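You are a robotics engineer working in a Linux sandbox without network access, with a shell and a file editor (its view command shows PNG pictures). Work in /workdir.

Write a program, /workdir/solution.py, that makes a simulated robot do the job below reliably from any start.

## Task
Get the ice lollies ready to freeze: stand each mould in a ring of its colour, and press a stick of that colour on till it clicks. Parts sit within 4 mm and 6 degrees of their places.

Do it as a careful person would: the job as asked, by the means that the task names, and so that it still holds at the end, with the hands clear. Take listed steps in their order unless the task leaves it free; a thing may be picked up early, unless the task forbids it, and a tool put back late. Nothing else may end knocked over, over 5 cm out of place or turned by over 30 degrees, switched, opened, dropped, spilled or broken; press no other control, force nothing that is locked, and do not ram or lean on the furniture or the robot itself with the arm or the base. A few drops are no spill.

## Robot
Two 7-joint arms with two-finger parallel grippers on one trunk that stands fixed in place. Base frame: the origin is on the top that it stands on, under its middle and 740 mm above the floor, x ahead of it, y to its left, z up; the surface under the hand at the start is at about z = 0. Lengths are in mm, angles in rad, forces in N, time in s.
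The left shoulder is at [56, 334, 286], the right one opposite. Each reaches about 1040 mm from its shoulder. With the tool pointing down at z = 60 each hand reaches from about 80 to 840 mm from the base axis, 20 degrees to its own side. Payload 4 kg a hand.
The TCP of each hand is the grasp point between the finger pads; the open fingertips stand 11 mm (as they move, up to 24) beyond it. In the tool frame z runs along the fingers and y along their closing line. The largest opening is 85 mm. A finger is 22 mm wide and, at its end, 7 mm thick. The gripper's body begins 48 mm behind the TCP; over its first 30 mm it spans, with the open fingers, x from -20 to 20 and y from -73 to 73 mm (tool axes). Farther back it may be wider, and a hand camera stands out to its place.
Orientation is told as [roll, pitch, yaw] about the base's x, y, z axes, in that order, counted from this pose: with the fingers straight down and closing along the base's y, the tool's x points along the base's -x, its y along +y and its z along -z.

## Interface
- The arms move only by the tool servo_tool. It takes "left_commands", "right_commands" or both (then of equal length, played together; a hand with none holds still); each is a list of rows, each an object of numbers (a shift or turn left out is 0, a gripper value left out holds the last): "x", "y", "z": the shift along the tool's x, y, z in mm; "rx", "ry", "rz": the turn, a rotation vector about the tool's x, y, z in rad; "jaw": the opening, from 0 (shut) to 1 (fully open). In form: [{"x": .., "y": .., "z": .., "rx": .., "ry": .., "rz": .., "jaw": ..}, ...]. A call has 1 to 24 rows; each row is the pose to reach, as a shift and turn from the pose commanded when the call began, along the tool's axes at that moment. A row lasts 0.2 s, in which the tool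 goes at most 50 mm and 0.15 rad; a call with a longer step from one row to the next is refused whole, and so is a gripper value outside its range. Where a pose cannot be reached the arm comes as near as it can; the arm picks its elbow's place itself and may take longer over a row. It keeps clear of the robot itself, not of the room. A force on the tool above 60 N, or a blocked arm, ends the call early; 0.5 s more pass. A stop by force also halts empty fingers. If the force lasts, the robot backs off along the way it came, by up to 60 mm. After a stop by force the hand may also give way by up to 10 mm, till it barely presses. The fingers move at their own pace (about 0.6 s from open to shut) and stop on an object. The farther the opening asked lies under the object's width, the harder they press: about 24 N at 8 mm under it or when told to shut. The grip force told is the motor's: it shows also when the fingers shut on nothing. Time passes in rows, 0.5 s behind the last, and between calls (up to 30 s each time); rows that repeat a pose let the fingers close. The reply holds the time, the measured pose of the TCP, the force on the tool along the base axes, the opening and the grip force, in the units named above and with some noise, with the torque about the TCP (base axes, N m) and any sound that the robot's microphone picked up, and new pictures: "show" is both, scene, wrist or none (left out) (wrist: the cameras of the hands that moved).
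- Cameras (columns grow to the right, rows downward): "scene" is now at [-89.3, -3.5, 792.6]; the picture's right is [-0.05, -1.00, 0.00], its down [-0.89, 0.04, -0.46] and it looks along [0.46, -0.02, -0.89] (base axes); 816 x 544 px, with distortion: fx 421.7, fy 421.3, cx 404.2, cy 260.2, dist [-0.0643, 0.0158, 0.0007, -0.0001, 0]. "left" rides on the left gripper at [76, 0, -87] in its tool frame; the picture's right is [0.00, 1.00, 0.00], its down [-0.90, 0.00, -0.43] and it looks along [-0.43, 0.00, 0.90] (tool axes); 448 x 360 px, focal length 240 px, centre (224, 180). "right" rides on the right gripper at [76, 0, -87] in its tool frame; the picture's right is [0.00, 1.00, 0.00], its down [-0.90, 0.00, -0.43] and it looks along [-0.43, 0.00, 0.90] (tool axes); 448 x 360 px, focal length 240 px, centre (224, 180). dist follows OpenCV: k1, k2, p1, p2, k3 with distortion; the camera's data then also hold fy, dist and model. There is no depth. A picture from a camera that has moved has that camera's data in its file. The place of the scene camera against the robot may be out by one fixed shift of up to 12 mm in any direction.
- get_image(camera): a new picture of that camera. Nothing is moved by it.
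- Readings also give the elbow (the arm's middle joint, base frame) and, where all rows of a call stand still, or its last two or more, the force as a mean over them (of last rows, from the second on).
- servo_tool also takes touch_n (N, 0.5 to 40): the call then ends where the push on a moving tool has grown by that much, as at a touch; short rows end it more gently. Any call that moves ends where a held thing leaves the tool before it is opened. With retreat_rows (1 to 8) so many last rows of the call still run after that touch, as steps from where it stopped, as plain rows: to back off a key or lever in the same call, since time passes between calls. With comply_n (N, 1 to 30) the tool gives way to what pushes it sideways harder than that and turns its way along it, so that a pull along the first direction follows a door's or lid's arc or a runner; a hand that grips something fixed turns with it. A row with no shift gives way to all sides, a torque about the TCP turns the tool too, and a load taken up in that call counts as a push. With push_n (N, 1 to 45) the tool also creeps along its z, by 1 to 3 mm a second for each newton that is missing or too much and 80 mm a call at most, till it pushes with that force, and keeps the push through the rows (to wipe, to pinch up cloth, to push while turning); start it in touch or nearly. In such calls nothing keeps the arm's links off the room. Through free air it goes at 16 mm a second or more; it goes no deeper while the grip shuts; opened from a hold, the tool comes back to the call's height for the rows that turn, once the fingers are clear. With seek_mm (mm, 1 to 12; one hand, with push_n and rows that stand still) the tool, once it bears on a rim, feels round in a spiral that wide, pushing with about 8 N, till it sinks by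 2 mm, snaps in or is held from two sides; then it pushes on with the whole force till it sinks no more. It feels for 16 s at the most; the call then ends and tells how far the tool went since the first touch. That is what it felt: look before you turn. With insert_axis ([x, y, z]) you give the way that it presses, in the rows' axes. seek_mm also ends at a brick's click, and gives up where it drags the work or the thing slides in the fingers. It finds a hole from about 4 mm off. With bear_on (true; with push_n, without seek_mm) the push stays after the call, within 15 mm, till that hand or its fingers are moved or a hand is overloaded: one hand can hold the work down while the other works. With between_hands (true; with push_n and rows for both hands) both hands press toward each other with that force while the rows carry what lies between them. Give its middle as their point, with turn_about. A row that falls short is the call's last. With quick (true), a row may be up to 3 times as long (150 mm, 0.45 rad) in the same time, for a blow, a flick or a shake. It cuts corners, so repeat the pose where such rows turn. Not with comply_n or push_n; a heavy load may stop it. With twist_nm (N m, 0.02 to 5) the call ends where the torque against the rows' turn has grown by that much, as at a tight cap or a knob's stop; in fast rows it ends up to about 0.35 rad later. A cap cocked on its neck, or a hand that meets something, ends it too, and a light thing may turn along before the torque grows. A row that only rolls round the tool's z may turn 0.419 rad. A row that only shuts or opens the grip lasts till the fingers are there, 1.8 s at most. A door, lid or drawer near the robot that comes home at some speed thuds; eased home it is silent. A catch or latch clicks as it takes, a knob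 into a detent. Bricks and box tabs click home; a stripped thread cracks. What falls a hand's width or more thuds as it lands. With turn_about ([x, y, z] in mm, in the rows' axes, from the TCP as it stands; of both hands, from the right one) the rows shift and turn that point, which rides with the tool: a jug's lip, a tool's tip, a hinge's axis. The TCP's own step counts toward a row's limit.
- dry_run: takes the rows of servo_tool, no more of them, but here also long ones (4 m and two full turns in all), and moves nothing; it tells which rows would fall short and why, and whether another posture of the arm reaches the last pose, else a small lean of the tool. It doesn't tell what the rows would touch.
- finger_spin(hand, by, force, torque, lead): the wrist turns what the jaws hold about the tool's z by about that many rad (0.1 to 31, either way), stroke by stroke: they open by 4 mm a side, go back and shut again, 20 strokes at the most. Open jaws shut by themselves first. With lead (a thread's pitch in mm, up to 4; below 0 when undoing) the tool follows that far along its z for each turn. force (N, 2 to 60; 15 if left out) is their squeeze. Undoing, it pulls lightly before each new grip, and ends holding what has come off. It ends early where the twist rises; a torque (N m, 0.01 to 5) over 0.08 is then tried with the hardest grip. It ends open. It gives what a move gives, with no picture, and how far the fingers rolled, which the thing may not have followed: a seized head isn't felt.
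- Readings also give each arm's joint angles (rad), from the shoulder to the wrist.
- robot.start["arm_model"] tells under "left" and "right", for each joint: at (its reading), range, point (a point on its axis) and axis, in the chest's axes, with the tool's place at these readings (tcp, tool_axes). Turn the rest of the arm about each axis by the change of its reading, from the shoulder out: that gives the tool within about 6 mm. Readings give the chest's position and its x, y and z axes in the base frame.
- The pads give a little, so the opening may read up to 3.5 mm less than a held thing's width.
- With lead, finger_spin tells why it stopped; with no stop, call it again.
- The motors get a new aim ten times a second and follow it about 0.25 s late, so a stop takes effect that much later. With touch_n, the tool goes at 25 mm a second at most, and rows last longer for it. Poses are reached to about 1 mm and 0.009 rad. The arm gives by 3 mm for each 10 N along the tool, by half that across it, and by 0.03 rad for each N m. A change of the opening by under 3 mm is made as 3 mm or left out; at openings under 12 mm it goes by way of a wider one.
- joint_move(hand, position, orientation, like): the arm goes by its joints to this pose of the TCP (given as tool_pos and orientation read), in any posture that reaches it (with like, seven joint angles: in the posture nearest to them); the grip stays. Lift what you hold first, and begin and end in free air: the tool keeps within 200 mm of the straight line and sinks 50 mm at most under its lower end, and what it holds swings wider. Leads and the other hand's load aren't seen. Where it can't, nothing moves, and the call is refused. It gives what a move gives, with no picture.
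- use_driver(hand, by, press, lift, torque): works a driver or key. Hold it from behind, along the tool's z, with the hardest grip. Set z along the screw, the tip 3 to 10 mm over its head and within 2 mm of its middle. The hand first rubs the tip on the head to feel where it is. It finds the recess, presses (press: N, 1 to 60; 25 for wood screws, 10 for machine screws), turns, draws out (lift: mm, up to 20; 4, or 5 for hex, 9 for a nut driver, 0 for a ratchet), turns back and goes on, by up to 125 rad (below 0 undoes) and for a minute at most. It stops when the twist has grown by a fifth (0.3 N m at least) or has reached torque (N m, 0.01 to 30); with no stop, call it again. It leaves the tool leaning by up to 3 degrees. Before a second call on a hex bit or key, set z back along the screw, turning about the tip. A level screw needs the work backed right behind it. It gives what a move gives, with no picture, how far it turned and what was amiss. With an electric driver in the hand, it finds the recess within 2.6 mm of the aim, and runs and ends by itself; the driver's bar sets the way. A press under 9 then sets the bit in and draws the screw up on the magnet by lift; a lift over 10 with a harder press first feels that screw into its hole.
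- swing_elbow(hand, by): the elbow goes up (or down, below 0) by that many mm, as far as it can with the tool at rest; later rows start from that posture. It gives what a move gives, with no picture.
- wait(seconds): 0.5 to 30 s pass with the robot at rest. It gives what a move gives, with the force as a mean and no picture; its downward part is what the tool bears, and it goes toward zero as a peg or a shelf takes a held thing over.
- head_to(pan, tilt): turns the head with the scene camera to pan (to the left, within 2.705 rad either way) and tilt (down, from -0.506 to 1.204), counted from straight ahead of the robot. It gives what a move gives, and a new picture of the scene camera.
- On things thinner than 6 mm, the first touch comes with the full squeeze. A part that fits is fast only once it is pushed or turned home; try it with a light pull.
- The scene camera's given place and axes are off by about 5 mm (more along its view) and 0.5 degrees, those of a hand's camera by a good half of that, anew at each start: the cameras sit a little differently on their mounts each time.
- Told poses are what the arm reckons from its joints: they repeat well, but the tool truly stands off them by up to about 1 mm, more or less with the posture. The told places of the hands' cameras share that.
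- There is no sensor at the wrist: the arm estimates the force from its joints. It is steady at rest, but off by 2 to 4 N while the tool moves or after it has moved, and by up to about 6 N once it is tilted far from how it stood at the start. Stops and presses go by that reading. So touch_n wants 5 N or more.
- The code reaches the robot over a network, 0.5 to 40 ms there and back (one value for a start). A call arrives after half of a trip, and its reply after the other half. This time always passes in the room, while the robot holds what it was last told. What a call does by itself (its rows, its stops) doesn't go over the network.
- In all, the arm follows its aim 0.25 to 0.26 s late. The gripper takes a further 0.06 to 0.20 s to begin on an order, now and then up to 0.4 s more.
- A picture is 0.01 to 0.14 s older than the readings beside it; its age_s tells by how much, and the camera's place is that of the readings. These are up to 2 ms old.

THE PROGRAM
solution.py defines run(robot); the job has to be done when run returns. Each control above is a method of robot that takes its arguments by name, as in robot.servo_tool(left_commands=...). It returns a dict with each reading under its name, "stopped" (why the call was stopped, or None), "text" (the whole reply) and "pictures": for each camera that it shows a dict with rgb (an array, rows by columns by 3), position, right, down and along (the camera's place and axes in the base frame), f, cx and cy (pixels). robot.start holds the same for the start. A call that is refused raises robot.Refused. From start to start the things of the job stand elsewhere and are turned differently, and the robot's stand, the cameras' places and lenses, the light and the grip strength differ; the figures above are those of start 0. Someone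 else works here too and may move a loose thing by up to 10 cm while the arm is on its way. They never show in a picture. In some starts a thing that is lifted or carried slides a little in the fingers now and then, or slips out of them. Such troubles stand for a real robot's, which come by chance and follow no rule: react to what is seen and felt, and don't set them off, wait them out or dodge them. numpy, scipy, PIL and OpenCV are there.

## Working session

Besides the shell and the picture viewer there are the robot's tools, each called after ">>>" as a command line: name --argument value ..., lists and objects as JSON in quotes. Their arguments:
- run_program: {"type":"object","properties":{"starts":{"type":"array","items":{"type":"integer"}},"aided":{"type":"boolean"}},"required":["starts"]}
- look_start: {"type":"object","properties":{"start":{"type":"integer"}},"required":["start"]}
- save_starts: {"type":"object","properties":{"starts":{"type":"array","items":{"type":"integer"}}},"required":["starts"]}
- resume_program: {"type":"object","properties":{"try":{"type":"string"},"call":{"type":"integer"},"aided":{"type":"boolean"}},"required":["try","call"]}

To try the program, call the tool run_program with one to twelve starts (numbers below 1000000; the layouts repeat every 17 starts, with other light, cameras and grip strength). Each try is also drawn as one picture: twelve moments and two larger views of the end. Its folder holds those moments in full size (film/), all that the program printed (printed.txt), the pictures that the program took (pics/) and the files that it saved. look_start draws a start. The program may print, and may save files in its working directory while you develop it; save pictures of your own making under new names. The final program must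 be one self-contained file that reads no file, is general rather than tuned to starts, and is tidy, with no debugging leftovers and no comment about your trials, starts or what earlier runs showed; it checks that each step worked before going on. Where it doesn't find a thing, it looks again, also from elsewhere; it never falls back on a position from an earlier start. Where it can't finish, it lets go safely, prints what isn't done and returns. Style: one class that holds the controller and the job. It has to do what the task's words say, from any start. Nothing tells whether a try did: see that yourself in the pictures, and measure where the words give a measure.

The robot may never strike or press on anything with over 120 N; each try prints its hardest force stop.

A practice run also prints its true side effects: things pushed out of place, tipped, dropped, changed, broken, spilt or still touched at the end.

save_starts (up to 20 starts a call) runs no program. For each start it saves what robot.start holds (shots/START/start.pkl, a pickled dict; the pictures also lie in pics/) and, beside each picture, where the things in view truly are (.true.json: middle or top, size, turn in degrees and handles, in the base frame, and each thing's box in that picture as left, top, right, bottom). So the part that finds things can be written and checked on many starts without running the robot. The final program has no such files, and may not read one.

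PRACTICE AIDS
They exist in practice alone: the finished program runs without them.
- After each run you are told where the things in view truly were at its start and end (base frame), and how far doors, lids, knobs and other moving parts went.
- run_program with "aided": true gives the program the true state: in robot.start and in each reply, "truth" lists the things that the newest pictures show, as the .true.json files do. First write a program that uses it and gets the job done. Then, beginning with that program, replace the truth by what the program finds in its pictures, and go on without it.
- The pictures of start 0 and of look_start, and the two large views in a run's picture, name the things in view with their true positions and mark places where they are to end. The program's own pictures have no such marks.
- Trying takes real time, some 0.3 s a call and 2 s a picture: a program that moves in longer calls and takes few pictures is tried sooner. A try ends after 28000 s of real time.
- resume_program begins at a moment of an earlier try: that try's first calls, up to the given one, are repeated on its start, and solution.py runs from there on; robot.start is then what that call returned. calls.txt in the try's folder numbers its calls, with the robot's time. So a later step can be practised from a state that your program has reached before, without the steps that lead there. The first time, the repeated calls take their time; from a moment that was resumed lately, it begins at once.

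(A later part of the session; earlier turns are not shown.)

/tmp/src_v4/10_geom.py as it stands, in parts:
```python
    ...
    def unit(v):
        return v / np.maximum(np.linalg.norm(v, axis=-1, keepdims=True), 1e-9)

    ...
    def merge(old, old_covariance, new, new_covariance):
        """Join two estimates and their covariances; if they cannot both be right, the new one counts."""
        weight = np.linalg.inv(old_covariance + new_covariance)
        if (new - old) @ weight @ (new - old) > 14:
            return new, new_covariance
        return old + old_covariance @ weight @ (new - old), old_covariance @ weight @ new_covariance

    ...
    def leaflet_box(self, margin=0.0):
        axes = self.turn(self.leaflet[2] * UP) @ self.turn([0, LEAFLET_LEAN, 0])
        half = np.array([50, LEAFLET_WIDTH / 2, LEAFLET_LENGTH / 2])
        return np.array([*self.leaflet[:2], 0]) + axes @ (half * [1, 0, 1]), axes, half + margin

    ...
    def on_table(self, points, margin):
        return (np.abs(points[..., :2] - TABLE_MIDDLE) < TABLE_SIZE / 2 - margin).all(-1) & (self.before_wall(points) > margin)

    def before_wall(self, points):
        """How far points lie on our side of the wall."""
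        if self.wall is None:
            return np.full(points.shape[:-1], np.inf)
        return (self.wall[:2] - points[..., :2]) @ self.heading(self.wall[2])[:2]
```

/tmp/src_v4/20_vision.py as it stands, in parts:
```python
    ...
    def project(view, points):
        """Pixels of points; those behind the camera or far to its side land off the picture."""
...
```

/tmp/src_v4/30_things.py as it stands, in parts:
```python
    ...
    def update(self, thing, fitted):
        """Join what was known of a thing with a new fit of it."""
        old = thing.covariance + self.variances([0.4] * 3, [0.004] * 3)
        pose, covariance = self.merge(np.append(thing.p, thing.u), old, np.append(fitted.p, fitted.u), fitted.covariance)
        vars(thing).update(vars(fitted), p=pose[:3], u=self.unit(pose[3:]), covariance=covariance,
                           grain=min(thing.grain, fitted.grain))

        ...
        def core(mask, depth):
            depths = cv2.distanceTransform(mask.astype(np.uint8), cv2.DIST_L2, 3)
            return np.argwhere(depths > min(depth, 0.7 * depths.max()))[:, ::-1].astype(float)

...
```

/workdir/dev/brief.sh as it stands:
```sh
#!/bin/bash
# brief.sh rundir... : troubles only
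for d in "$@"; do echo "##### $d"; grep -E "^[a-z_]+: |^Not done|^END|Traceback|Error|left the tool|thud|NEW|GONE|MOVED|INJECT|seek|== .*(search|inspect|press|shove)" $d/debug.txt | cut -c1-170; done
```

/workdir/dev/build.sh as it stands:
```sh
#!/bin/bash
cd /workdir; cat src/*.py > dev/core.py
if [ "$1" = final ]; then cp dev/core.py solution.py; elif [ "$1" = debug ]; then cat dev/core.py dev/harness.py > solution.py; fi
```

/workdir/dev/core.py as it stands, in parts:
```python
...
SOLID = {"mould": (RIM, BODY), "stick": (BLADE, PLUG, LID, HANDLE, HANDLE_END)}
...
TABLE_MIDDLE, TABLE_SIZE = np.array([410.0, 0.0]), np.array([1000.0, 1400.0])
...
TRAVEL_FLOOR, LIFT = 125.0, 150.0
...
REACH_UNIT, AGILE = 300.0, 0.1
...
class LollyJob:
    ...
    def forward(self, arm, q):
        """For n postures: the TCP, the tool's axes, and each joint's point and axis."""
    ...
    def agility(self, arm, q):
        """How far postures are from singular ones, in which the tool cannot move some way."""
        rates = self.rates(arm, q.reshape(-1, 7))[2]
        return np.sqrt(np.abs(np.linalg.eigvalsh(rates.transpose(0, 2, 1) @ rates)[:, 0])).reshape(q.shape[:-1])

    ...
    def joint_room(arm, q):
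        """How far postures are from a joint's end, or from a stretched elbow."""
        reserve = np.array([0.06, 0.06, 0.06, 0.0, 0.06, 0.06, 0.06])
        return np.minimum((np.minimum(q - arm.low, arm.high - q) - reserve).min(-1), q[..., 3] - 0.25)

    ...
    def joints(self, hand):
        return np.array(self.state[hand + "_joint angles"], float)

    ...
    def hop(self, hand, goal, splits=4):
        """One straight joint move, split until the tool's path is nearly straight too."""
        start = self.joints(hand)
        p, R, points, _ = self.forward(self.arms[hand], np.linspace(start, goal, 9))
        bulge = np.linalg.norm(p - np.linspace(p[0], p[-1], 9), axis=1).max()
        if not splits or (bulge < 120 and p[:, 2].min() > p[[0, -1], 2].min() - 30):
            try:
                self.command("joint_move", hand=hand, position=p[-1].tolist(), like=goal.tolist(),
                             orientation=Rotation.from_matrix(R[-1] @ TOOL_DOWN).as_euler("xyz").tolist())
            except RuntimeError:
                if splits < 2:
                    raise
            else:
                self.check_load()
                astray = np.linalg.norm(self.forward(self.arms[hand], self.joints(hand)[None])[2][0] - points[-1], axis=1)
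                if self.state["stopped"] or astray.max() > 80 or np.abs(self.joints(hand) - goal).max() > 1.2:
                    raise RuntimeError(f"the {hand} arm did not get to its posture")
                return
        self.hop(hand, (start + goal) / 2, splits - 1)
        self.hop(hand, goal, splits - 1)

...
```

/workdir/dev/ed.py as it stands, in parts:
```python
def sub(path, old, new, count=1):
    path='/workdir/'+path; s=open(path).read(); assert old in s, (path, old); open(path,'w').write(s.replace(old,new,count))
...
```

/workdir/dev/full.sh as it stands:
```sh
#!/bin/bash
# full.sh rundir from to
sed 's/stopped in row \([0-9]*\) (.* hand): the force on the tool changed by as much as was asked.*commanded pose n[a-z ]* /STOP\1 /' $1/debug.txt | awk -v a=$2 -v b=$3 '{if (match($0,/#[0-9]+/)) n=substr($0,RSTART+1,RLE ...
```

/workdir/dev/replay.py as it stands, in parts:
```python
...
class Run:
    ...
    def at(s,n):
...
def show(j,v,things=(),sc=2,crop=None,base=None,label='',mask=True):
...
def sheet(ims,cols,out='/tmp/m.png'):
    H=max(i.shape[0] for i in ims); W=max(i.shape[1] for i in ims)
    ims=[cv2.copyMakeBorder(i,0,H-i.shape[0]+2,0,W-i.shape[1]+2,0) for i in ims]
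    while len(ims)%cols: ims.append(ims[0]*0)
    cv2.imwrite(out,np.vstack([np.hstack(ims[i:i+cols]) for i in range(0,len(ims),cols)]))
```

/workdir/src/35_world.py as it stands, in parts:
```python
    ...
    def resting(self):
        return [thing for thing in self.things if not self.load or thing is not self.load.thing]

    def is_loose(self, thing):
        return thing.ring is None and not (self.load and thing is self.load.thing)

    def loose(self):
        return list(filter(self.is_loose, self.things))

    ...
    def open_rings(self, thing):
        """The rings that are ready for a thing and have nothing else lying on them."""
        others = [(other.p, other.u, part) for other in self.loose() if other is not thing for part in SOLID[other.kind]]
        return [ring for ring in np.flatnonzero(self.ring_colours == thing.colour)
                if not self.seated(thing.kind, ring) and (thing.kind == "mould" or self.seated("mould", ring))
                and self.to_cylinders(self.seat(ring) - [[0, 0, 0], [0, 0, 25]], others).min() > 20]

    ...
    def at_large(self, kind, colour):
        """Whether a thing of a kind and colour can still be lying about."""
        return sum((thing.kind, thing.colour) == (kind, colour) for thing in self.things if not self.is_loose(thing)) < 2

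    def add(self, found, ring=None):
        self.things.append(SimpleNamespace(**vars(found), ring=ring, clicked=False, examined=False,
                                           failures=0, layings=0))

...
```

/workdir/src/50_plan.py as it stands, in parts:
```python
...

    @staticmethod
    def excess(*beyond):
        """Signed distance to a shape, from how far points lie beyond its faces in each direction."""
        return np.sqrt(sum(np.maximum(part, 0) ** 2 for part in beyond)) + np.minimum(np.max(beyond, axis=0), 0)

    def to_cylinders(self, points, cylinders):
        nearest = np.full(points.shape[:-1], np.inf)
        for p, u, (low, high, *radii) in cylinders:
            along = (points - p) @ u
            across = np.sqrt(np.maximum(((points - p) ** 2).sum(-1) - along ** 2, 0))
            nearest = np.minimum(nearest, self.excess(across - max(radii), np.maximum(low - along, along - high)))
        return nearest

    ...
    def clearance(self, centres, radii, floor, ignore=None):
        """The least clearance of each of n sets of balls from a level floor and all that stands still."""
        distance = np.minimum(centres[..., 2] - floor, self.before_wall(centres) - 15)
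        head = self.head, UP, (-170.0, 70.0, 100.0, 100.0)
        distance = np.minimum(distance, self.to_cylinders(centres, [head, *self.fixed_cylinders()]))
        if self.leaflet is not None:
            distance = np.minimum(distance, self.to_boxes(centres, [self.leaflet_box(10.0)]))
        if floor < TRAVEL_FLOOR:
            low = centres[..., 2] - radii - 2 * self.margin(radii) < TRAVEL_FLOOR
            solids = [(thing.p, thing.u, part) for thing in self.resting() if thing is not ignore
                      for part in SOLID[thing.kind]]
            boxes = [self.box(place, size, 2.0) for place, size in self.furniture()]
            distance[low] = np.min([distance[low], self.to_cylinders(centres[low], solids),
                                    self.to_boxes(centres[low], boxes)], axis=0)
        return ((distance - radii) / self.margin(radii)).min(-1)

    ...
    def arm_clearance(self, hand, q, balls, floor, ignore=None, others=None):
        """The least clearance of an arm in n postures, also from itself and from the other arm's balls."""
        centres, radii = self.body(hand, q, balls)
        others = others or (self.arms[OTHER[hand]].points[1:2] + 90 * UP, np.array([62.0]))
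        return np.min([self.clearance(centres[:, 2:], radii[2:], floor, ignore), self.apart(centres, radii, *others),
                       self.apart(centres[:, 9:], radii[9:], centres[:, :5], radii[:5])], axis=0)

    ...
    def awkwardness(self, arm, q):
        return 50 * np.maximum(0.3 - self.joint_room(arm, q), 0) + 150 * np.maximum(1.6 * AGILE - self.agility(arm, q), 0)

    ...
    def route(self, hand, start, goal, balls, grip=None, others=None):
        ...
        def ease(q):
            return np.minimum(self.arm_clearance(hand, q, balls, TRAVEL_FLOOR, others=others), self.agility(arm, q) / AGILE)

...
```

```bash
cd /workdir; cat > /tmp/e2.py <<'EOF'
import sys; sys.path.insert(0,'/workdir/dev')
from ed import sub
sub('src/10_geom.py', """        return (np.abs(points[..., :2] - TABLE_MIDDLE) < TABLE_SIZE / 2 - margin).all(-1) & (self.before_wall(points) > margin)""",
"""        inside = (np.abs(points[..., :2] - TABLE_MIDDLE) < TABLE_SIZE / 2 - margin).all(-1)
        return inside & (self.before_wall(points) > margin)""")
sub('src/30_things.py', """        pose, covariance = self.merge(np.append(thing.p, thing.u), old, np.append(fitted.p, fitted.u), fitted.covariance)""",
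"""        pose, covariance = self.merge(np.append(thing.p, thing.u), old,
                                      np.append(fitted.p, fitted.u), fitted.covariance)""")
sub('src/35_world.py', """        others = [(other.p, other.u, part) for other in self.loose() if other is not thing for part in SOLID[other.kind]]""",
"""        others = self.cylinders(other for other in self.loose() if other is not thing)""")
sub('src/35_world.py', """        return sum((thing.kind, thing.colour) == (kind, colour) for thing in self.things if not self.is_loose(thing)) < 2""",
"""        used = [(thing.kind, thing.colour) for thing in self.things if not self.is_loose(thing)]
        return used.count((kind, colour)) < np.count_nonzero(self.ring_colours == colour)""")
sub('src/50_plan.py', """            solids = [(thing.p, thing.u, part) for thing in self.resting() if thing is not ignore
                      for part in SOLID[thing.kind]]
""", """            solids = self.cylinders(thing for thing in self.resting() if thing is not ignore)
""")
sub('src/50_plan.py', """    def to_cylinders(self, points, cylinders):""", """    @staticmethod
    def cylinders(things):
        return [(thing.p, thing.u, part) for thing in things for part in SOLID[thing.kind]]

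    def to_cylinders(self, points, cylinders):""")
sub('src/50_plan.py', """        return 50 * np.maximum(0.3 - self.joint_room(arm, q), 0) + 150 * np.maximum(1.6 * AGILE - self.agility(arm, q), 0)""",
"""        return (50 * np.maximum(0.3 - self.joint_room(arm, q), 0)
                + 150 * np.maximum(1.6 * AGILE - self.agility(arm, q), 0))""")
sub('src/50_plan.py', """            return np.minimum(self.arm_clearance(hand, q, balls, TRAVEL_FLOOR, others=others), self.agility(arm, q) / AGILE)""",
"""            clearance = self.arm_clearance(hand, q, balls, TRAVEL_FLOOR, others=others)
            return np.minimum(clearance, self.agility(arm, q) / AGILE)""")
sub('src/60_move.py', """                astray = np.linalg.norm(self.forward(self.arms[hand], self.joints(hand)[None])[2][0] - points[-1], axis=1)
                if self.state["stopped"] or astray.max() > 80 or np.abs(self.joints(hand) - goal).max() > 1.2:""",
"""                reached = self.joints(hand)
                astray = np.linalg.norm(self.forward(self.arms[hand], reached[None])[2][0] - points[-1], axis=1)
                if self.state["stopped"] or astray.max() > 80 or np.abs(reached - goal).max() > 1.2:""")
for f in ('10_geom', '20_vision', '40_arm'):
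    p = 'src/%s.py' % f; s = open(p).read(); open(p, 'w').write('\n' + s.lstrip('\n'))
EOF
python /tmp/e2.py; sed -i 's/failures=0,/failures=0,layings=0,/' dev/fake.py dev/mc.py dev/mc2.py; dev/build.sh debug; awk 'length > 120 {print FILENAME": "FNR": "length}' dev/core.py; python -m pyflakes dev/core.py 2>&1 | head; python - <<'EOF'
import re
s=open('/workdir/dev/core.py').read()
for n in re.findall(r'def (\w+)',s)+re.findall(r'\b([A-Z][A-Z_]{2,})\b',s):
    if len(re.findall(r'\b'+n+r'\b',s))<2: print('unused',n)
EOF
grep -n -B2 -A2 '# -----' dev/core.py | head -80; (time python dev/fake.py 1 5 11) 2>&1 | tail
```

```text
python3.13: No module named pyflakes
unused __init__
unused INTER_LINEAR
unused MORPH_CLOSE
unused CC_STAT_AREA
100-        self.random = np.random.default_rng(0)
101-
102:    # ------------------------------------------------------------------ geometry
103-
104-    @staticmethod
--
181-
182-
183:    # ------------------------------------------------------------------ pictures
184-
185-    @staticmethod
--
300-        return mask > 0
301-
302:    # ------------------------------------------------------------------ outlines
303-
304-    def outline(self, view, solid, p, u, spacing):
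--
440-        return view, "wood", points, normals, free * (((points - view.eye) * normals).sum(1) > 0)
441-
442:    # ------------------------------------------------------------------ furniture
443-
444-    def plan_view(self, view, name, height):
--
506-        self.ring_colours = np.array(COLOURS)[np.argmax(votes, axis=0)]
507-
508:    # ------------------------------------------------------------------ moulds and sticks
509-
510-    def mark_known(self, view, but=()):
--
647-        return found
648-
649:    # ------------------------------------------------------------------ what is where
650-
651-    def resting(self):
--
847-            grip.p, grip.u = (load.thing.p - p) @ R, load.thing.u @ R
848-
849:    # ------------------------------------------------------------------ the arms' model
850-
851-    def read_arm(self, hand):
--
992-        return cylinders
993-
994:    # ------------------------------------------------------------------ clearance
995-
996-    @staticmethod
--
1063-        return np.vstack([self.hand_balls(gap), load])
1064-
1065:    # ------------------------------------------------------------------ planning
1066-
1067-    @staticmethod
--
1299-        return connect(start, goal, 3)
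1300-
1301:    # ------------------------------------------------------------------ motion
1302-
1303-    def command(self, control, **arguments):
--
1427-        return np.arctan2(-closing[0], closing[1])
1428-
1429:    # ------------------------------------------------------------------ getting one's bearings
1430-
1431-    def find_furniture(self):
--
1513-            self.doubt[self.near(spot, 130)] *= 0.02
1514-
1515:    # ------------------------------------------------------------------ the job
1516-
1517-    def above(self, visit, height):
1 n 12 undone [] [] relaid 1 least 1.05 sim 395 hops 48 worst 45 cpu 26
5 n 12 undone [] [] relaid 1 least 1.11 sim 399 hops 47 worst 32 cpu 24
11 n 12 undone [] [] relaid 1 least 1.51 sim 415 hops 55 worst 34 cpu 27

real	1m18.289s
user	1m16.908s
sys	0m0.378s
```

```bash
cd /workdir; python - <<'EOF'
p='src/10_geom.py'; s=open(p).read(); open(p,'w').write(s.rstrip('\n')+'\n')
EOF
dev/build.sh debug; python -c "import ast;ast.parse(open('solution.py').read())"; grep -n "DROPS" solution.py
```

```text
1810:DROPS = 0
1815:    for n in rng.choice(np.arange(7, 15), DROPS, replace=False):
```

>>> run_program --starts '[100,101,102,103,104,105,106,107,108]' --aided true

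```text
start 100: the program ran to its end; ended at 470 s after 303 calls; force stops 0; side effects: none; picture: runs/016_start100/film.png
truly, at the start (base frame, mm): lolly stand middle [426.0, 97.0, 25.0], turned 74.0 degrees; green lolly mould middle [301.0, 300.0, 40.0], turned -78.0 degrees; purple lolly mould middle [556.0, 380.0, 40.0], turned -91.0 degrees; orange lolly mould middle [170.0, 313.0, 40.0], turned -69.0 degrees; orange lolly mould middle [268.0, 213.0, 40.0], turned 139.0 degrees; green lolly mould middle [518.0, 508.0, 40.0], turned 136.0 degrees; purple lolly mould middle [201.0, 91.0, 40.0], turned -28.0 degrees; green lolly stick middle [169.0, -221.0, 23.0], turned -25.0 degrees; purple lolly stick middle [375.0, -170.0, 56.0], turned -90.0 degrees; orange lolly stick middle [305.0, -106.0, 56.0], turned -90.0 degrees; orange lolly stick middle [166.0, -118.0, 23.0], turned -4.0 degrees; green lolly stick middle [245.0, -7.0, 23.0], turned 175.0 degrees; purple lolly stick middle [489.0, -216.0, 23.0], turned -27.0 degrees; stick holder middle [340.0, -170.0, 30.0], turned -90.0 degrees; leaflet middle [680.0, 21.0, 133.0], turned -92.0 degrees
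truly, at the end (base frame, mm): lolly stand middle [426.0, 97.0, 25.0], turned 74.0 degrees; green lolly mould middle [393.0, 108.0, 45.0], turned -137.0 degrees; purple lolly mould middle [412.0, 174.0, 45.0], turned -120.0 degrees; orange lolly mould middle [480.0, 155.0, 45.0], turned -129.0 degrees; orange lolly mould middle [374.0, 40.0, 45.0], turned 123.0 degrees; green lolly mould middle [441.0, 20.0, 45.0], turned 76.0 degrees; purple lolly mould middle [461.0, 88.0, 45.0], turned -42.0 degrees; green lolly stick middle [441.0, 20.0, 74.0], turned 59.0 degrees; purple lolly stick middle [461.0, 88.0, 74.0], turned -75.0 degrees; orange lolly stick middle [374.0, 40.0, 74.0], turned -75.0 degrees; orange lolly stick middle [480.0, 155.0, 74.0], turned 75.0 degrees; green lolly stick middle [393.0, 108.0, 74.0], turned 165.0 degrees; purple lolly stick middle [412.0, 174.0, 74.0], turned 75.0 degrees
END t 470 calls 303 pics 81 real 506 cpu 78

start 101: the program ran to its end; ended at 528 s after 323 calls; force stops 0; side effects: none; picture: runs/016_start101/film.png
truly, at the start (base frame, mm): lolly stand middle [423.0, 37.0, 25.0], turned -100.0 degrees; green lolly mould middle [425.0, 414.0, 40.0], turned 61.0 degrees; purple lolly mould middle [471.0, 247.0, 40.0], turned -67.0 degrees; orange lolly mould middle [402.0, 286.0, 40.0], turned -115.0 degrees; orange lolly mould middle [256.0, 249.0, 40.0], turned -78.0 degrees; green lolly mould middle [400.0, 212.0, 40.0], turned -116.0 degrees; purple lolly mould middle [243.0, 324.0, 40.0], turned 78.0 degrees; green lolly stick middle [172.0, -277.0, 23.0], turned -98.0 degrees; purple lolly stick middle [493.0, -324.0, 23.0], turned 28.0 degrees; orange lolly stick middle [181.0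, 49.0, 23.0], turned -162.0 degrees; orange lolly stick middle [228.0, -428.0, 23.0], turned 152.0 degrees; green lolly stick middle [510.0, -193.0, 23.0], turned 25.0 degrees; purple lolly stick middle [250.0, -95.0, 23.0], turned -116.0 degrees; stick holder middle [340.0, -270.0, 30.0], turned -90.0 degrees; leaflet middle [710.0, 74.0, 133.0], turned -90.0 degrees
truly, at the end (base frame, mm): lolly stand middle [423.0, 37.0, 25.0], turned -100.0 degrees; green lolly mould middle [402.0, 112.0, 45.0], turned 16.0 degrees; purple lolly mould middle [389.0, 43.0, 45.0], turned -112.0 degrees; orange lolly mould middle [470.0, 100.0, 45.0], turned -162.0 degrees; orange lolly mould middle [376.0, -26.0, 45.0], turned -92.0 degrees; green lolly mould middle [456.0, 31.0, 45.0], turned -118.0 degrees; purple lolly mould middle [445.0, -38.0, 45.0], turned 21.0 degrees; green lolly stick middle [402.0, 112.0, 74.0], turned -160.0 degrees; purple lolly stick middle [389.0, 43.0, 74.0], turned 164.0 degrees; orange lolly stick middle [470.0, 100.0, 74.0], turned 149.0 degrees; orange lolly stick middle [376.0, -26.0, 74.0], turned 134.0 degrees; green lolly stick middle [456.0, 31.0, 74.0], turned 177.0 degrees; purple lolly stick middle [445.0, -38.0, 74.0], turned -58.0 degrees
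END t 528 calls 323 pics 85 real 521 cpu 66

start 102: the program ran to its end; ended at 550 s after 349 calls; force stops 0; side effects: none; picture: runs/016_start102/film.png
truly, at the start (base frame, mm): lolly stand middle [350.0, 12.0, 25.0], turned -90.0 degrees; green lolly mould middle [535.0, 195.0, 40.0], turned 37.0 degrees; purple lolly mould middle [351.0, 415.0, 40.0], turned 127.0 degrees; orange lolly mould middle [428.0, 201.0, 40.0], turned -106.0 degrees; orange lolly mould middle [198.0, 207.0, 40.0], turned -14.0 degrees; green lolly mould middle [218.0, 44.0, 40.0], turned -37.0 degrees; purple lolly mould middle [493.0, 96.0, 40.0], turned 120.0 degrees; green lolly stick middle [220.0, -306.0, 23.0], turned -69.0 degrees; purple lolly stick middle [473.0, -303.0, 23.0], turned 2.0 degrees; orange lolly stick middle [166.0, 114.0, 23.0], turned 4.0 degrees; orange lolly stick middle [494.0, -205.0, 23.0], turned -167.0 degrees; green lolly stick middle [371.0, -447.0, 23.0], turned 13.0 degrees; purple lolly stick middle [199.0, -137.0, 23.0], turned -156.0 degrees; stick holder middle [340.0, -270.0, 30.0], turned -90.0 degrees; leaflet middle [697.0, -34.0, 133.0], turned -88.0 degrees
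truly, at the end (base frame, mm): lolly stand middle [350.0, 12.0, 25.0], turned -90.0 degrees; green lolly mould middle [384.0, 12.0, 45.0], turned 5.0 degrees; purple lolly mould middle [315.0, 13.0, 45.0], turned 66.0 degrees; orange lolly mould middle [385.0, 82.0, 45.0], turned -121.0 degrees; orange lolly mould middle [314.0, -59.0, 45.0], turned -44.0 degrees; green lolly mould middle [314.0, 82.0, 45.0], turned -20.0 degrees; purple lolly mould middle [385.0, -58.0, 45.0], turned 91.0 degrees; green lolly stick middle [384.0, 12.0, 74.0], turned -164.0 degrees; purple lolly stick middle [385.0, -58.0, 74.0], turned -58.0 degrees; orange lolly stick middle [314.0, -59.0, 74.0], turned -27.0 degrees; orange lolly stick middle [385.0, 82.0, 74.0], turned 89.0 degrees; green lolly stick middle [314.0, 82.0, 74.0], turned 178.0 degrees; purple lolly stick middle [315.0, 13.0, 74.0], turned 166.0 degrees
END t 550 calls 349 pics 89 real 560 cpu 76

start 103: the program ran to its end; ended at 524 s after 326 calls; force stops 0; side effects: none; picture: runs/016_start103/film.png
truly, at the start (base frame, mm): lolly stand middle [300.0, -50.0, 25.0], turned -90.0 degrees; green lolly mould middle [472.0, 309.0, 40.0], turned 136.0 degrees; purple lolly mould middle [350.0, 305.0, 40.0], turned 32.0 degrees; orange lolly mould middle [141.0, 31.0, 40.0], turned 4.0 degrees; orange lolly mould middle [284.0, 165.0, 40.0], turned 123.0 degrees; green lolly mould middle [177.0, 313.0, 40.0], turned -134.0 degrees; purple lolly mould middle [159.0, 239.0, 40.0], turned 159.0 degrees; green lolly stick middle [255.0, -384.0, 56.0], turned -90.0 degrees; purple lolly stick middle [151.0, -189.0, 23.0], turned -134.0 degrees; orange lolly stick middle [32.0, -156.0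, 23.0], turned -144.0 degrees; orange lolly stick middle [467.0, -333.0, 23.0], turned 52.0 degrees; green lolly stick middle [270.0, -475.0, 18.0], turned -93.0 degrees; purple lolly stick middle [414.0, -217.0, 23.0], turned 126.0 degrees; leaflet middle [614.0, -10.0, 133.0], turned -82.0 degrees; stick holder middle [290.0, -320.0, 30.0], turned -90.0 degrees
truly, at the end (base frame, mm): lolly stand middle [300.0, -50.0, 25.0], turned -90.0 degrees; green lolly mould middle [335.0, -49.0, 45.0], turned 91.0 degrees; purple lolly mould middle [335.0, -120.0, 45.0], turned -10.0 degrees; orange lolly mould middle [266.0, -120.0, 45.0], turned 34.0 degrees; orange lolly mould middle [336.0, 21.0, 45.0], turned 93.0 degrees; green lolly mould middle [265.0, 20.0, 45.0], turned -135.0 degrees; purple lolly mould middle [266.0, -50.0, 45.0], turned 159.0 degrees; green lolly stick middle [335.0, -49.0, 74.0], turned -90.0 degrees; purple lolly stick middle [266.0, -50.0, 74.0], turned -152.0 degrees; orange lolly stick middle [266.0, -120.0, 74.0], turned 180.0 degrees; orange lolly stick middle [336.0, 21.0, 74.0], turned 164.0 degrees; green lolly stick middle [265.0, 20.0, 74.0], turned 3.0 degrees; purple lolly stick middle [335.0, -120.0, 74.0], turned 104.0 degrees
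END t 524 calls 326 pics 85 real 541 cpu 78

start 104: the program ran to its end; ended at 582 s after 371 calls; force stops 0; side effects: none; picture: runs/016_start104/film.png
truly, at the start (base frame, mm): lolly stand middle [406.0, 72.0, 25.0], turned 2.0 degrees; green lolly mould middle [169.0, 64.0, 40.0], turned -140.0 degrees; purple lolly mould middle [230.0, 187.0, 40.0], turned 0.0 degrees; orange lolly mould middle [401.0, 243.0, 40.0], turned 63.0 degrees; orange lolly mould middle [513.0, 223.0, 40.0], turned -44.0 degrees; green lolly mould middle [484.0, -74.0, 40.0], turned -64.0 degrees; purple lolly mould middle [421.0, 391.0, 40.0], turned -67.0 degrees; green lolly stick middle [178.0, -342.0, 23.0], turned -60.0 degrees; purple lolly stick middle [207.0, -14.0, 23.0], turned 180.0 degrees; orange lolly stick middle [217.0, -93.0, 23.0], turned 18.0 degrees; orange lolly stick middle [361.0, -460.0, 23.0], turned -3.0 degrees; green lolly stick middle [473.0, -226.0, 23.0], turned 41.0 degrees; purple lolly stick middle [144.0, -181.0, 23.0], turned -164.0 degrees; leaflet middle [661.0, -72.0, 133.0], turned -92.0 degrees; stick holder middle [340.0, -270.0, 30.0], turned -90.0 degrees
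truly, at the end (base frame, mm): lolly stand middle [406.0, 72.0, 25.0], turned 2.0 degrees; green lolly mould middle [339.0, 34.0, 45.0], turned -171.0 degrees; purple lolly mould middle [408.0, 37.0, 45.0], turned 15.0 degrees; orange lolly mould middle [335.0, 105.0, 45.0], turned 32.0 degrees; orange lolly mould middle [478.0, 39.0, 45.0], turned -89.0 degrees; green lolly mould middle [405.0, 107.0, 45.0], turned -49.0 degrees; purple lolly mould middle [475.0, 110.0, 45.0], turned -112.0 degrees; green lolly stick middle [338.0, 34.0, 74.0], turned 165.0 degrees; purple lolly stick middle [475.0, 110.0, 74.0], turned 91.0 degrees; orange lolly stick middle [478.0, 39.0, 74.0], turned 43.0 degrees; orange lolly stick middle [335.0, 105.0, 74.0], turned -161.0 degrees; green lolly stick middle [405.0, 107.0, 74.0], turned -167.0 degrees; purple lolly stick middle [408.0, 37.0, 74.0], turned -134.0 degrees
END t 582 calls 371 pics 93 real 564 cpu 77

start 105: the program ran to its end; ended at 514 s after 327 calls; force stops 0; side effects: none; picture: runs/016_start105/film.png
truly, at the start (base frame, mm): lolly stand middle [300.0, 50.0, 25.0], turned -90.0 degrees; green lolly mould middle [417.0, 151.0, 40.0], turned 91.0 degrees; purple lolly mould middle [154.0, 334.0, 40.0], turned -30.0 degrees; orange lolly mould middle [238.0, 357.0, 40.0], turned -178.0 degrees; orange lolly mould middle [154.0, 137.0, 40.0], turned -119.0 degrees; green lolly mould middle [424.0, 229.0, 40.0], turned -44.0 degrees; purple lolly mould middle [353.0, 288.0, 40.0], turned 25.0 degrees; green lolly stick middle [433.0, -81.0, 23.0], turned -112.0 degrees; purple lolly stick middle [531.0, -152.0, 23.0], turned -143.0 degrees; orange lolly stick middle [253.0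, -151.0, 56.0], turned -88.0 degrees; orange lolly stick middle [101.0, -157.0, 23.0], turned -142.0 degrees; green lolly stick middle [473.0, -346.0, 23.0], turned -149.0 degrees; purple lolly stick middle [256.0, -215.0, 56.0], turned -88.0 degrees; stick holder middle [291.0, -214.0, 30.0], turned -88.0 degrees; leaflet middle [607.0, 134.0, 133.0], turned -84.0 degrees
truly, at the end (base frame, mm): lolly stand middle [300.0, 50.0, 25.0], turned -90.0 degrees; green lolly mould middle [265.0, 120.0, 45.0], turned 76.0 degrees; purple lolly mould middle [266.0, 49.0, 45.0], turned -135.0 degrees; orange lolly mould middle [265.0, -21.0, 45.0], turned -162.0 degrees; orange lolly mould middle [335.0, 120.0, 45.0], turned -164.0 degrees; green lolly mould middle [335.0, 50.0, 45.0], turned -74.0 degrees; purple lolly mould middle [336.0, -19.0, 45.0], turned -20.0 degrees; green lolly stick middle [265.0, 120.0, 74.0], turned -130.0 degrees; purple lolly stick middle [265.0, 49.0, 74.0], turned -11.0 degrees; orange lolly stick middle [265.0, -21.0, 74.0], turned -62.0 degrees; orange lolly stick middle [335.0, 120.0, 74.0], turned 61.0 degrees; green lolly stick middle [335.0, 50.0, 74.0], turned 178.0 degrees; purple lolly stick middle [336.0, -19.0, 74.0], turned -73.0 degrees
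END t 514 calls 327 pics 85 real 526 cpu 75

start 106: the program ran to its end; ended at 521 s after 325 calls; force stops 0; side effects: none; picture: runs/016_start106/film.png
truly, at the start (base frame, mm): lolly stand middle [440.0, 131.0, 25.0], turned -175.0 degrees; green lolly mould middle [357.0, 445.0, 40.0], turned -32.0 degrees; purple lolly mould middle [435.0, 276.0, 40.0], turned -43.0 degrees; orange lolly mould middle [192.0, 139.0, 40.0], turned -37.0 degrees; orange lolly mould middle [243.0, 481.0, 40.0], turned -172.0 degrees; green lolly mould middle [336.0, 330.0, 40.0], turned -48.0 degrees; purple lolly mould middle [250.0, 354.0, 40.0], turned -62.0 degrees; green lolly stick middle [386.0, -347.0, 23.0], turned 174.0 degrees; purple lolly stick middle [467.0, -57.0, 23.0], turned -123.0 degrees; orange lolly stick middle [220.0, -104.0, 23.0], turned -37.0 degrees; orange lolly stick middle [144.0, 41.0, 23.0], turned 19.0 degrees; green lolly stick middle [124.0, -220.0, 23.0], turned -40.0 degrees; purple lolly stick middle [305.0, -170.0, 56.0], turned -90.0 degrees; stick holder middle [340.0, -170.0, 30.0], turned -90.0 degrees; leaflet middle [681.0, 171.0, 133.0], turned -93.0 degrees
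truly, at the end (base frame, mm): lolly stand middle [440.0, 131.0, 25.0], turned -175.0 degrees; green lolly mould middle [507.0, 173.0, 45.0], turned -76.0 degrees; purple lolly mould middle [436.0, 166.0, 45.0], turned -58.0 degrees; orange lolly mould middle [367.0, 160.0, 45.0], turned -50.0 degrees; orange lolly mould middle [512.0, 104.0, 45.0], turned 129.0 degrees; green lolly mould middle [442.0, 97.0, 45.0], turned -78.0 degrees; purple lolly mould middle [373.0, 91.0, 45.0], turned -91.0 degrees; green lolly stick middle [507.0, 173.0, 74.0], turned -136.0 degrees; purple lolly stick middle [436.0, 166.0, 74.0], turned 89.0 degrees; orange lolly stick middle [512.0, 104.0, 74.0], turned -121.0 degrees; orange lolly stick middle [367.0, 160.0, 74.0], turned -64.0 degrees; green lolly stick middle [442.0, 97.0, 74.0], turned -59.0 degrees; purple lolly stick middle [373.0, 91.0, 74.0], turned -60.0 degrees
END t 521 calls 325 pics 85 real 538 cpu 82

start 107: the program ran to its end; ended at 520 s after 328 calls; force stops 0; side effects: none; picture: runs/016_start107/film.png
truly, at the start (base frame, mm): lolly stand middle [451.0, -28.0, 25.0], turned 161.0 degrees; green lolly mould middle [525.0, 348.0, 40.0], turned -107.0 degrees; purple lolly mould middle [190.0, 399.0, 40.0], turned 91.0 degrees; orange lolly mould middle [451.0, 173.0, 40.0], turned 58.0 degrees; orange lolly mould middle [317.0, 170.0, 40.0], turned -123.0 degrees; green lolly mould middle [397.0, 312.0, 40.0], turned 162.0 degrees; purple lolly mould middle [288.0, 311.0, 40.0], turned -42.0 degrees; green lolly stick middle [214.0, -146.0, 23.0], turned 121.0 degrees; purple lolly stick middle [346.0, -460.0, 23.0], turned 179.0 degrees; orange lolly stick middle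 [176.0, -260.0, 23.0], turned -171.0 degrees; orange lolly stick middle [495.0, -340.0, 23.0], turned -176.0 degrees; green lolly stick middle [150.0, -358.0, 23.0], turned -91.0 degrees; purple lolly stick middle [215.0, 4.0, 23.0], turned 39.0 degrees; stick holder middle [340.0, -270.0, 30.0], turned -90.0 degrees; leaflet middle [711.0, 30.0, 133.0], turned -89.0 degrees
truly, at the end (base frame, mm): lolly stand middle [451.0, -28.0, 25.0], turned 161.0 degrees; green lolly mould middle [528.0, -17.0, 45.0], turned -152.0 degrees; purple lolly mould middle [463.0, 5.0, 45.0], turned 76.0 degrees; orange lolly mould middle [396.0, 29.0, 45.0], turned 42.0 degrees; orange lolly mould middle [507.0, -84.0, 45.0], turned -138.0 degrees; green lolly mould middle [441.0, -61.0, 45.0], turned 117.0 degrees; purple lolly mould middle [374.0, -37.0, 45.0], turned -86.0 degrees; green lolly stick middle [528.0, -17.0, 74.0], turned 147.0 degrees; purple lolly stick middle [374.0, -37.0, 74.0], turned -43.0 degrees; orange lolly stick middle [507.0, -84.0, 74.0], turned -136.0 degrees; orange lolly stick middle [396.0, 29.0, 74.0], turned 150.0 degrees; green lolly stick middle [441.0, -61.0, 74.0], turned 44.0 degrees; purple lolly stick middle [463.0, 5.0, 74.0], turned 60.0 degrees
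END t 520 calls 328 pics 85 real 534 cpu 69

start 108: the program ran to its end; ended at 572 s after 350 calls; force stops 0; side effects: none; picture: runs/016_start108/film.png
truly, at the start (base frame, mm): lolly stand middle [220.0, 128.0, 25.0], turned -102.0 degrees; green lolly mould middle [488.0, 417.0, 40.0], turned 88.0 degrees; purple lolly mould middle [212.0, 342.0, 40.0], turned 103.0 degrees; orange lolly mould middle [450.0, 208.0, 40.0], turned -32.0 degrees; orange lolly mould middle [409.0, 490.0, 40.0], turned 70.0 degrees; green lolly mould middle [353.0, 317.0, 40.0], turned 150.0 degrees; purple lolly mould middle [416.0, 332.0, 40.0], turned 88.0 degrees; green lolly stick middle [185.0, -69.0, 23.0], turned -148.0 degrees; purple lolly stick middle [434.0, 50.0, 23.0], turned 16.0 degrees; orange lolly stick middle [305.0, -141.0, 56.0], turned -90.0 degrees; orange lolly stick middle [172.0, -258.0, 23.0], turned -133.0 degrees; green lolly stick middle [492.0, -39.0, 23.0], turned 174.0 degrees; purple lolly stick middle [511.0, -269.0, 23.0], turned 74.0 degrees; stick holder middle [340.0, -205.0, 30.0], turned -90.0 degrees; leaflet middle [660.0, 44.0, 133.0], turned -90.0 degrees
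truly, at the end (base frame, mm): lolly stand middle [220.0, 128.0, 25.0], turned -102.0 degrees; green lolly mould middle [200.0, 204.0, 45.0], turned 116.0 degrees; purple lolly mould middle [186.0, 136.0, 45.0], turned 117.0 degrees; orange lolly mould middle [171.0, 66.0, 45.0], turned -1.0 degrees; orange lolly mould middle [268.0, 190.0, 45.0], turned 54.0 degrees; green lolly mould middle [254.0, 121.0, 45.0], turned 104.0 degrees; purple lolly mould middle [241.0, 53.0, 45.0], turned 30.0 degrees; green lolly stick middle [254.0, 121.0, 74.0], turned -15.0 degrees; purple lolly stick middle [186.0, 136.0, 74.0], turned -15.0 degrees; orange lolly stick middle [171.0, 66.0, 74.0], turned -60.0 degrees; orange lolly stick middle [268.0, 190.0, 74.0], turned 33.0 degrees; green lolly stick middle [200.0, 204.0, 74.0], turned -132.0 degrees; purple lolly stick middle [241.0, 53.0, 74.0], turned -31.0 degrees
END t 572 calls 350 pics 89 real 602 cpu 98
```

```bash
cd /workdir; dev/brief.sh runs/016_start10*; ls runs/016_start100; cat runs/016_start100/printed.txt | tail -5
```

```text
##### runs/016_start100
== #298 t458 inspect 
END t 470 calls 303 pics 81 real 506 cpu 78
##### runs/016_start101
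    #144 t222 servo_tool r {} p[243.6 322.7 228.9] F[-0.4 0.3 1.4] gap 27.5/0 stopped in row 6 (right hand): the held thing left the tool; the commanded pose is now the m
take: the purple mould is not in the fingers
== #144 t222 search 
  #148 left NEW purple mould p[288 447 20] u[0.34 0.93 0.12] q0.87 g1.5 f0 ERR [0.8 -1.0 -1.7] -2deg
  #317 right stand MOVED [3.38 -0.40 -0.01] standERR [3.1 -0.8] -1.0
== #319 t518 inspect 
END t 528 calls 323 pics 85 real 521 cpu 66
##### runs/016_start102
== #346 t544 inspect 
END t 550 calls 349 pics 89 real 560 cpu 76
##### runs/016_start103
== #322 t517 inspect 
END t 524 calls 326 pics 85 real 541 cpu 78
##### runs/016_start104
== #367 t575 inspect 
END t 582 calls 371 pics 93 real 564 cpu 77
##### runs/016_start105
  #64 scene NEW orange stick p[514 742 22] u[0.53 0.71 -0.46] q0.78 g3.3 f0 ERR [255.3 884.8 -28.2] 118deg
  #159 left GONE orange stick p[516 741 22] u[0.54 0.70 -0.46] q0.62 g3.3 f0 ERR [256.3 883.6 -28.2] 118deg
== #324 t508 inspect 
END t 514 calls 327 pics 85 real 526 cpu 75
##### runs/016_start106
== #322 t515 inspect 
END t 521 calls 325 pics 85 real 538 cpu 82
##### runs/016_start107
== #325 t513 inspect 
END t 520 calls 328 pics 85 real 534 cpu 69
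##### runs/016_start108
    #50 t100 servo_tool l {} p[448.8 207.1 191.8] F[0.0 0.1 -2.0] gap 27.5/0 stopped in row 4 (left hand): the held thing left the tool; the commanded pose is now the mea
take: the orange mould is not in the fingers
== #50 t100 search 
  #53 scene NEW orange mould p[391 303 20] u[-0.56 0.83 0.07] q0.85 g2.7 f0 ERR [1.0 0.1 0.2] 1deg
  #56 left stand MOVED [-1.84 -0.79 -0.02] standERR [-2.4 -0.3] -0.6
== #344 t558 inspect 
END t 572 calls 350 pics 89 real 602 cpu 98
calls.txt
debug.txt
film
film.png
log.pkl
pics
printed.txt
solution.py
END t 470 calls 303 pics 81 real 506 cpu 78
```

```bash
cd /workdir; dev/full.sh runs/016_start105 60 66; dev/full.sh runs/016_start105 150 162; sed -n 1,60p dev/replay.py
```

```text
    #60 t114 servo_tool l {} p[265.5 119.8 83.6] F[-0.1 0.0 0.7] gap 58.3/0  
  #62 ring 5 reads 1
  #64 scene NEW orange stick p[514 742 22] u[0.53 0.71 -0.46] q0.78 g3.3 f0 ERR [255.3 884.8 -28.2] 118deg
== #64 t116 take 
  pick left rim b-15 gap 58 roll 0.00 cl 6.7 cost 4.1 purple mould p[353 289 80] u[-0.00 0.00 1.00] q0.90 g0.9 f0 ERR [-0.1 0.6 -0.1] 0deg
    #65 t121 servo_tool l {} p[265.4 119.6 153.5] F[0.2 0.3 -1.0] gap 58.3/0  
  #150 ring 4 reads None
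  #150 aim ring 4 cost 9.7 goal[265.6 49.7 85.0] seat[0.0 0.0 0.0]  standERR [0.6 -0.3] -0.1 held ERR [0.5 0.7 -0.2] -1deg
  #153 ring 4 reads None
  #153 aim ring 4 cost 9.7 goal[265.5 49.8 85.0] seat[0.0 0.0 0.0]  standERR [0.5 -0.3] -0.0 held ERR [-0.1 1.1 -0.6] 0deg
    #155 t250 servo_tool l {'touch_n': 6.0} p[264.6 48.2 82.4] F[-0.7 2.6 2.0] gap 38.4/21 STOP16 
    #156 t251 servo_tool l {'touch_n': 8.0} p[264.7 48.0 82.4] F[-1.5 2.8 1.9] gap 38.4/21 STOP2 
    #157 t253 servo_tool l {} p[264.7 48.0 82.3] F[-1.5 2.7 1.7] gap 58.3/0  
  #159 left GONE orange stick p[516 741 22] u[0.54 0.70 -0.46] q0.62 g3.3 f0 ERR [256.3 883.6 -28.2] 118deg
  #159 ring 4 reads 1
== #161 t255 take 
  pick left handle b0 gap 36 roll 0.00 cl 2.7 cost 1.6 orange stick p[254 -151 68] u[0.00 -0.00 1.00] q0.92 g0.9 f0 ERR [1.3 0.3 0.2] 0deg
    #162 t261 servo_tool l {} p[264.8 47.7 153.7] F[1.0 1.9 0.2] gap 36.5/0  
"""Rebuild the job's state at a picture of a logged run."""
import sys; sys.path.insert(0,'dev')
from core import *; import pickle, glob, os, copy
from test_shots import true_pose
class Run:
    def __init__(s,d):
        s.d=d=d if d.startswith('runs') else 'runs/'+d
        s.L=pickle.load(open(d+'/log.pkl','rb')); s.start=s.L[0][3]
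        for c in s.start['pictures']: s.start['pictures'][c]['rgb']=cv2.imread(f'{d}/pics/000_{c}.png')[:,:,::-1]
        files=sorted(f for f in glob.glob(d+'/pics/*.png') if not os.path.basename(f).startswith('000'))
        files.sort(key=lambda f:int(os.path.basename(f).split('_')[0]))
        shots=[(n,c) for n,name,k,r in s.L[1:] for c in r['pictures']]
        assert len(files)==len(shots),(len(files),len(shots))
        s.file={n:f for (n,c),f in zip(shots,files)}; s.R={n:r for n,_,_,r in s.L}; s.K={n:(name,k) for n,name,k,r in s.L}
        s.j=LollyJob(SimpleNamespace(start=s.start))
        s.views=[n for n in s.file if 'state' in s.R[n]]
    def camera(s,n): return next(iter(s.R[n]['pictures']))
    def at(s,n):
        r=s.R[n]; j=s.j; c=s.camera(n); j.state=r['state']
        for k in('stand','holder','leaflet','wall','ring_colours'): setattr(j,k,copy.deepcopy(r[k]))
        j.covariances=copy.deepcopy(r.get('covariances',{'stand':np.diag([1,1,1e-4]),'holder':np.diag([100,100,.01])}))
        j.correction[c]=r['correction']; j.things=[SimpleNamespace(**{'view':None,'leaning':False,'covariance':np.diag([4,4,.1,.001,.001,.001]),**copy.deepcopy(t)}) for t in r['things']]; j.load=None
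        if 'load' in r:
            l=r['load']; p,R=j.pose(l['hand'])
            t=min(j.things,key=lambda t:np.linalg.norm(t.p-p-R@l['p']))
            j.load=SimpleNamespace(hand=l['hand'],thing=t,grip=SimpleNamespace(p=l['p'].copy(),u=l['u'].copy(),part=l['part'],station=l.get('station',0)),covariance=l.get('covariance'))
        pic=dict(r['pictures'][c],rgb=np.ascontiguousarray(cv2.imread(s.file[n])[:,:,::-1]))
        return j,j.make_view(c,pic),r.get('truth')
def show(j,v,things=(),sc=2,crop=None,base=None,label='',mask=True):
    im=(v.rgb[:,:,::-1] if base is None else np.dstack([base*255]*3) if base.ndim==2 else base).clip(0,255).astype(np.uint8).copy()
    if mask: im[v.robot]=im[v.robot]*0.6+np.array([100,0,0])
    im=cv2.resize(im,None,fx=sc,fy=sc,interpolation=cv2.INTER_CUBIC)
    for k,t in enumerate(things):
        P=t if isinstance(t,np.ndarray) else (lambda o:o[0][o[2]])(j.outline(v,j.appearance(t.kind,'',t.u)[1],t.p,t.u,2.))
        for x,y in j.project(v,P):
            if 0<=x<v.shape[1] and 0<=y<v.shape[0]: cv2.circle(im,(int(sc*(x+.5)),int(sc*(y+.5))),1,[(0,0,255),(255,255,0),(255,0,255)][k%3],-1)
    if crop is not None:
        c,w=crop; x,y=(j.project(v,c)*sc).astype(int); w=int(w*sc)
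        im=cv2.copyMakeBorder(im,2*w,2*w,2*w,2*w,0); x=int(np.clip(x,-w,v.shape[1]*sc+w)); y=int(np.clip(y,-w,v.shape[0]*sc+w)); im=im[y+w:y+3*w,x+w:x+3*w].copy()
    cv2.putText(im,label,(3,13),0,.45,(0,0,0),3); cv2.putText(im,label,(3,13),0,.45,(255,255,255),1)
    return im
def sheet(ims,cols,out='/tmp/m.png'):
    H=max(i.shape[0] for i in ims); W=max(i.shape[1] for i in ims)
    ims=[cv2.copyMakeBorder(i,0,H-i.shape[0]+2,0,W-i.shape[1]+2,0) for i in ims]
    while len(ims)%cols: ims.append(ims[0]*0)
    cv2.imwrite(out,np.vstack([np.hstack(ims[i:i+cols]) for i in range(0,len(ims),cols)]))
```

```bash
cd /workdir; cat > /tmp/a.py <<'EOF'
import sys; sys.path.insert(0,'dev')
from replay import *
r=Run('016_start105'); j,v,_=r.at(64)
t=SimpleNamespace(kind='stick',p=np.array([514,742,22.]),u=j.unit(np.array([.53,.71,-.46])))
sheet([show(j,v,[t],sc=1),show(j,v,[t],sc=5,crop=(t.p,50))],2)
EOF
python /tmp/a.py
```

```text
(no output)
```

View /tmp/m.png

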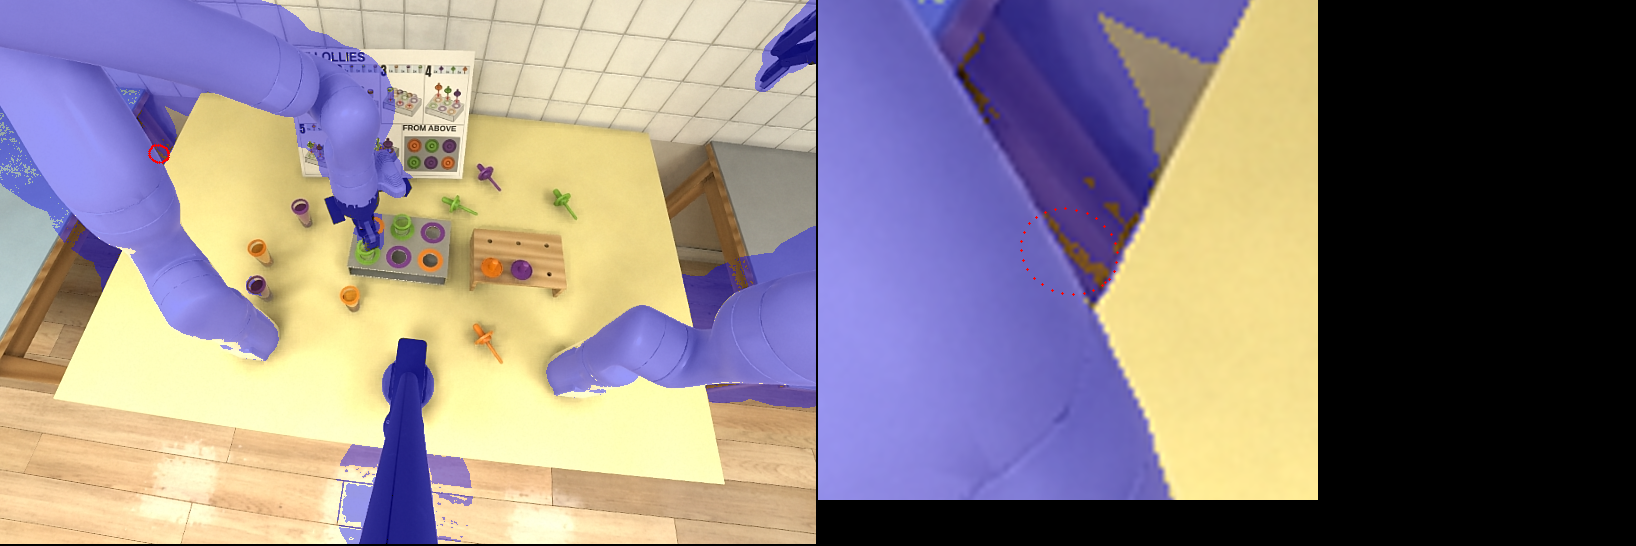

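```bash
cd /workdir; cat > /tmp/a.py <<'EOF'
import sys; sys.path.insert(0,'dev')
from replay import *
r=Run('016_start102')
best=None
for n in r.views:
    j,v,_=r.at(n)
    if j.leaflet is None or v.camera!='scene': continue
    c,axes,half=j.leaflet_box()
    P=c+(np.array([[-1,1,1],[-1,-1,1],[-1,-1,-1],[-1,1,-1]])*half)@axes.T
    px=j.project(v,P).astype(np.float32)
    M=cv2.getPerspectiveTransform(px,np.float32([[0,0],[840,0],[840,610],[0,610]]))
    cover=cv2.warpPerspective(v.robot.astype(np.uint8),M,(840,610)).mean()
    if best is None or cover<best[0]: best=(cover,cv2.warpPerspective(v.rgb[:,:,::-1].astype(np.uint8),M,(840,610),flags=cv2.INTER_CUBIC))
    if cover==0: break
cv2.imwrite('/tmp/m.png',best[1])
EOF
python /tmp/a.py; grep -n "TABLE_\|on_table" src/*.py
```

```text
src/00_head.py:49:TABLE_MIDDLE, TABLE_SIZE = np.array([410.0, 0.0]), np.array([1000.0, 1400.0])
src/10_geom.py:72:    def on_table(self, points, margin):
src/10_geom.py:73:        inside = (np.abs(points[..., :2] - TABLE_MIDDLE) < TABLE_SIZE / 2 - margin).all(-1)
src/30_things.py:80:        if len(pixels) < 130 * scale ** 2 or self.unit(view.eye - middle)[2] < 0.55 or not self.on_table(middle, -60):
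src/50_plan.py:185:        good = np.flatnonzero((stroke > TIGHT) & (room > 0) & self.on_table(end + SHOVE * way, 70))
src/70_job.py:78:            on_table = self.on_table(points, 30) & (self.to_cylinders(points, self.fixed_cylinders()) > 20)
src/70_job.py:79:            doubt = cv2.GaussianBlur((self.doubt * on_table).reshape(PLAN_CELLS), (0, 0), 8).ravel()
src/70_job.py:80:            spot = self.cells[(doubt * on_table).argmax()]
```

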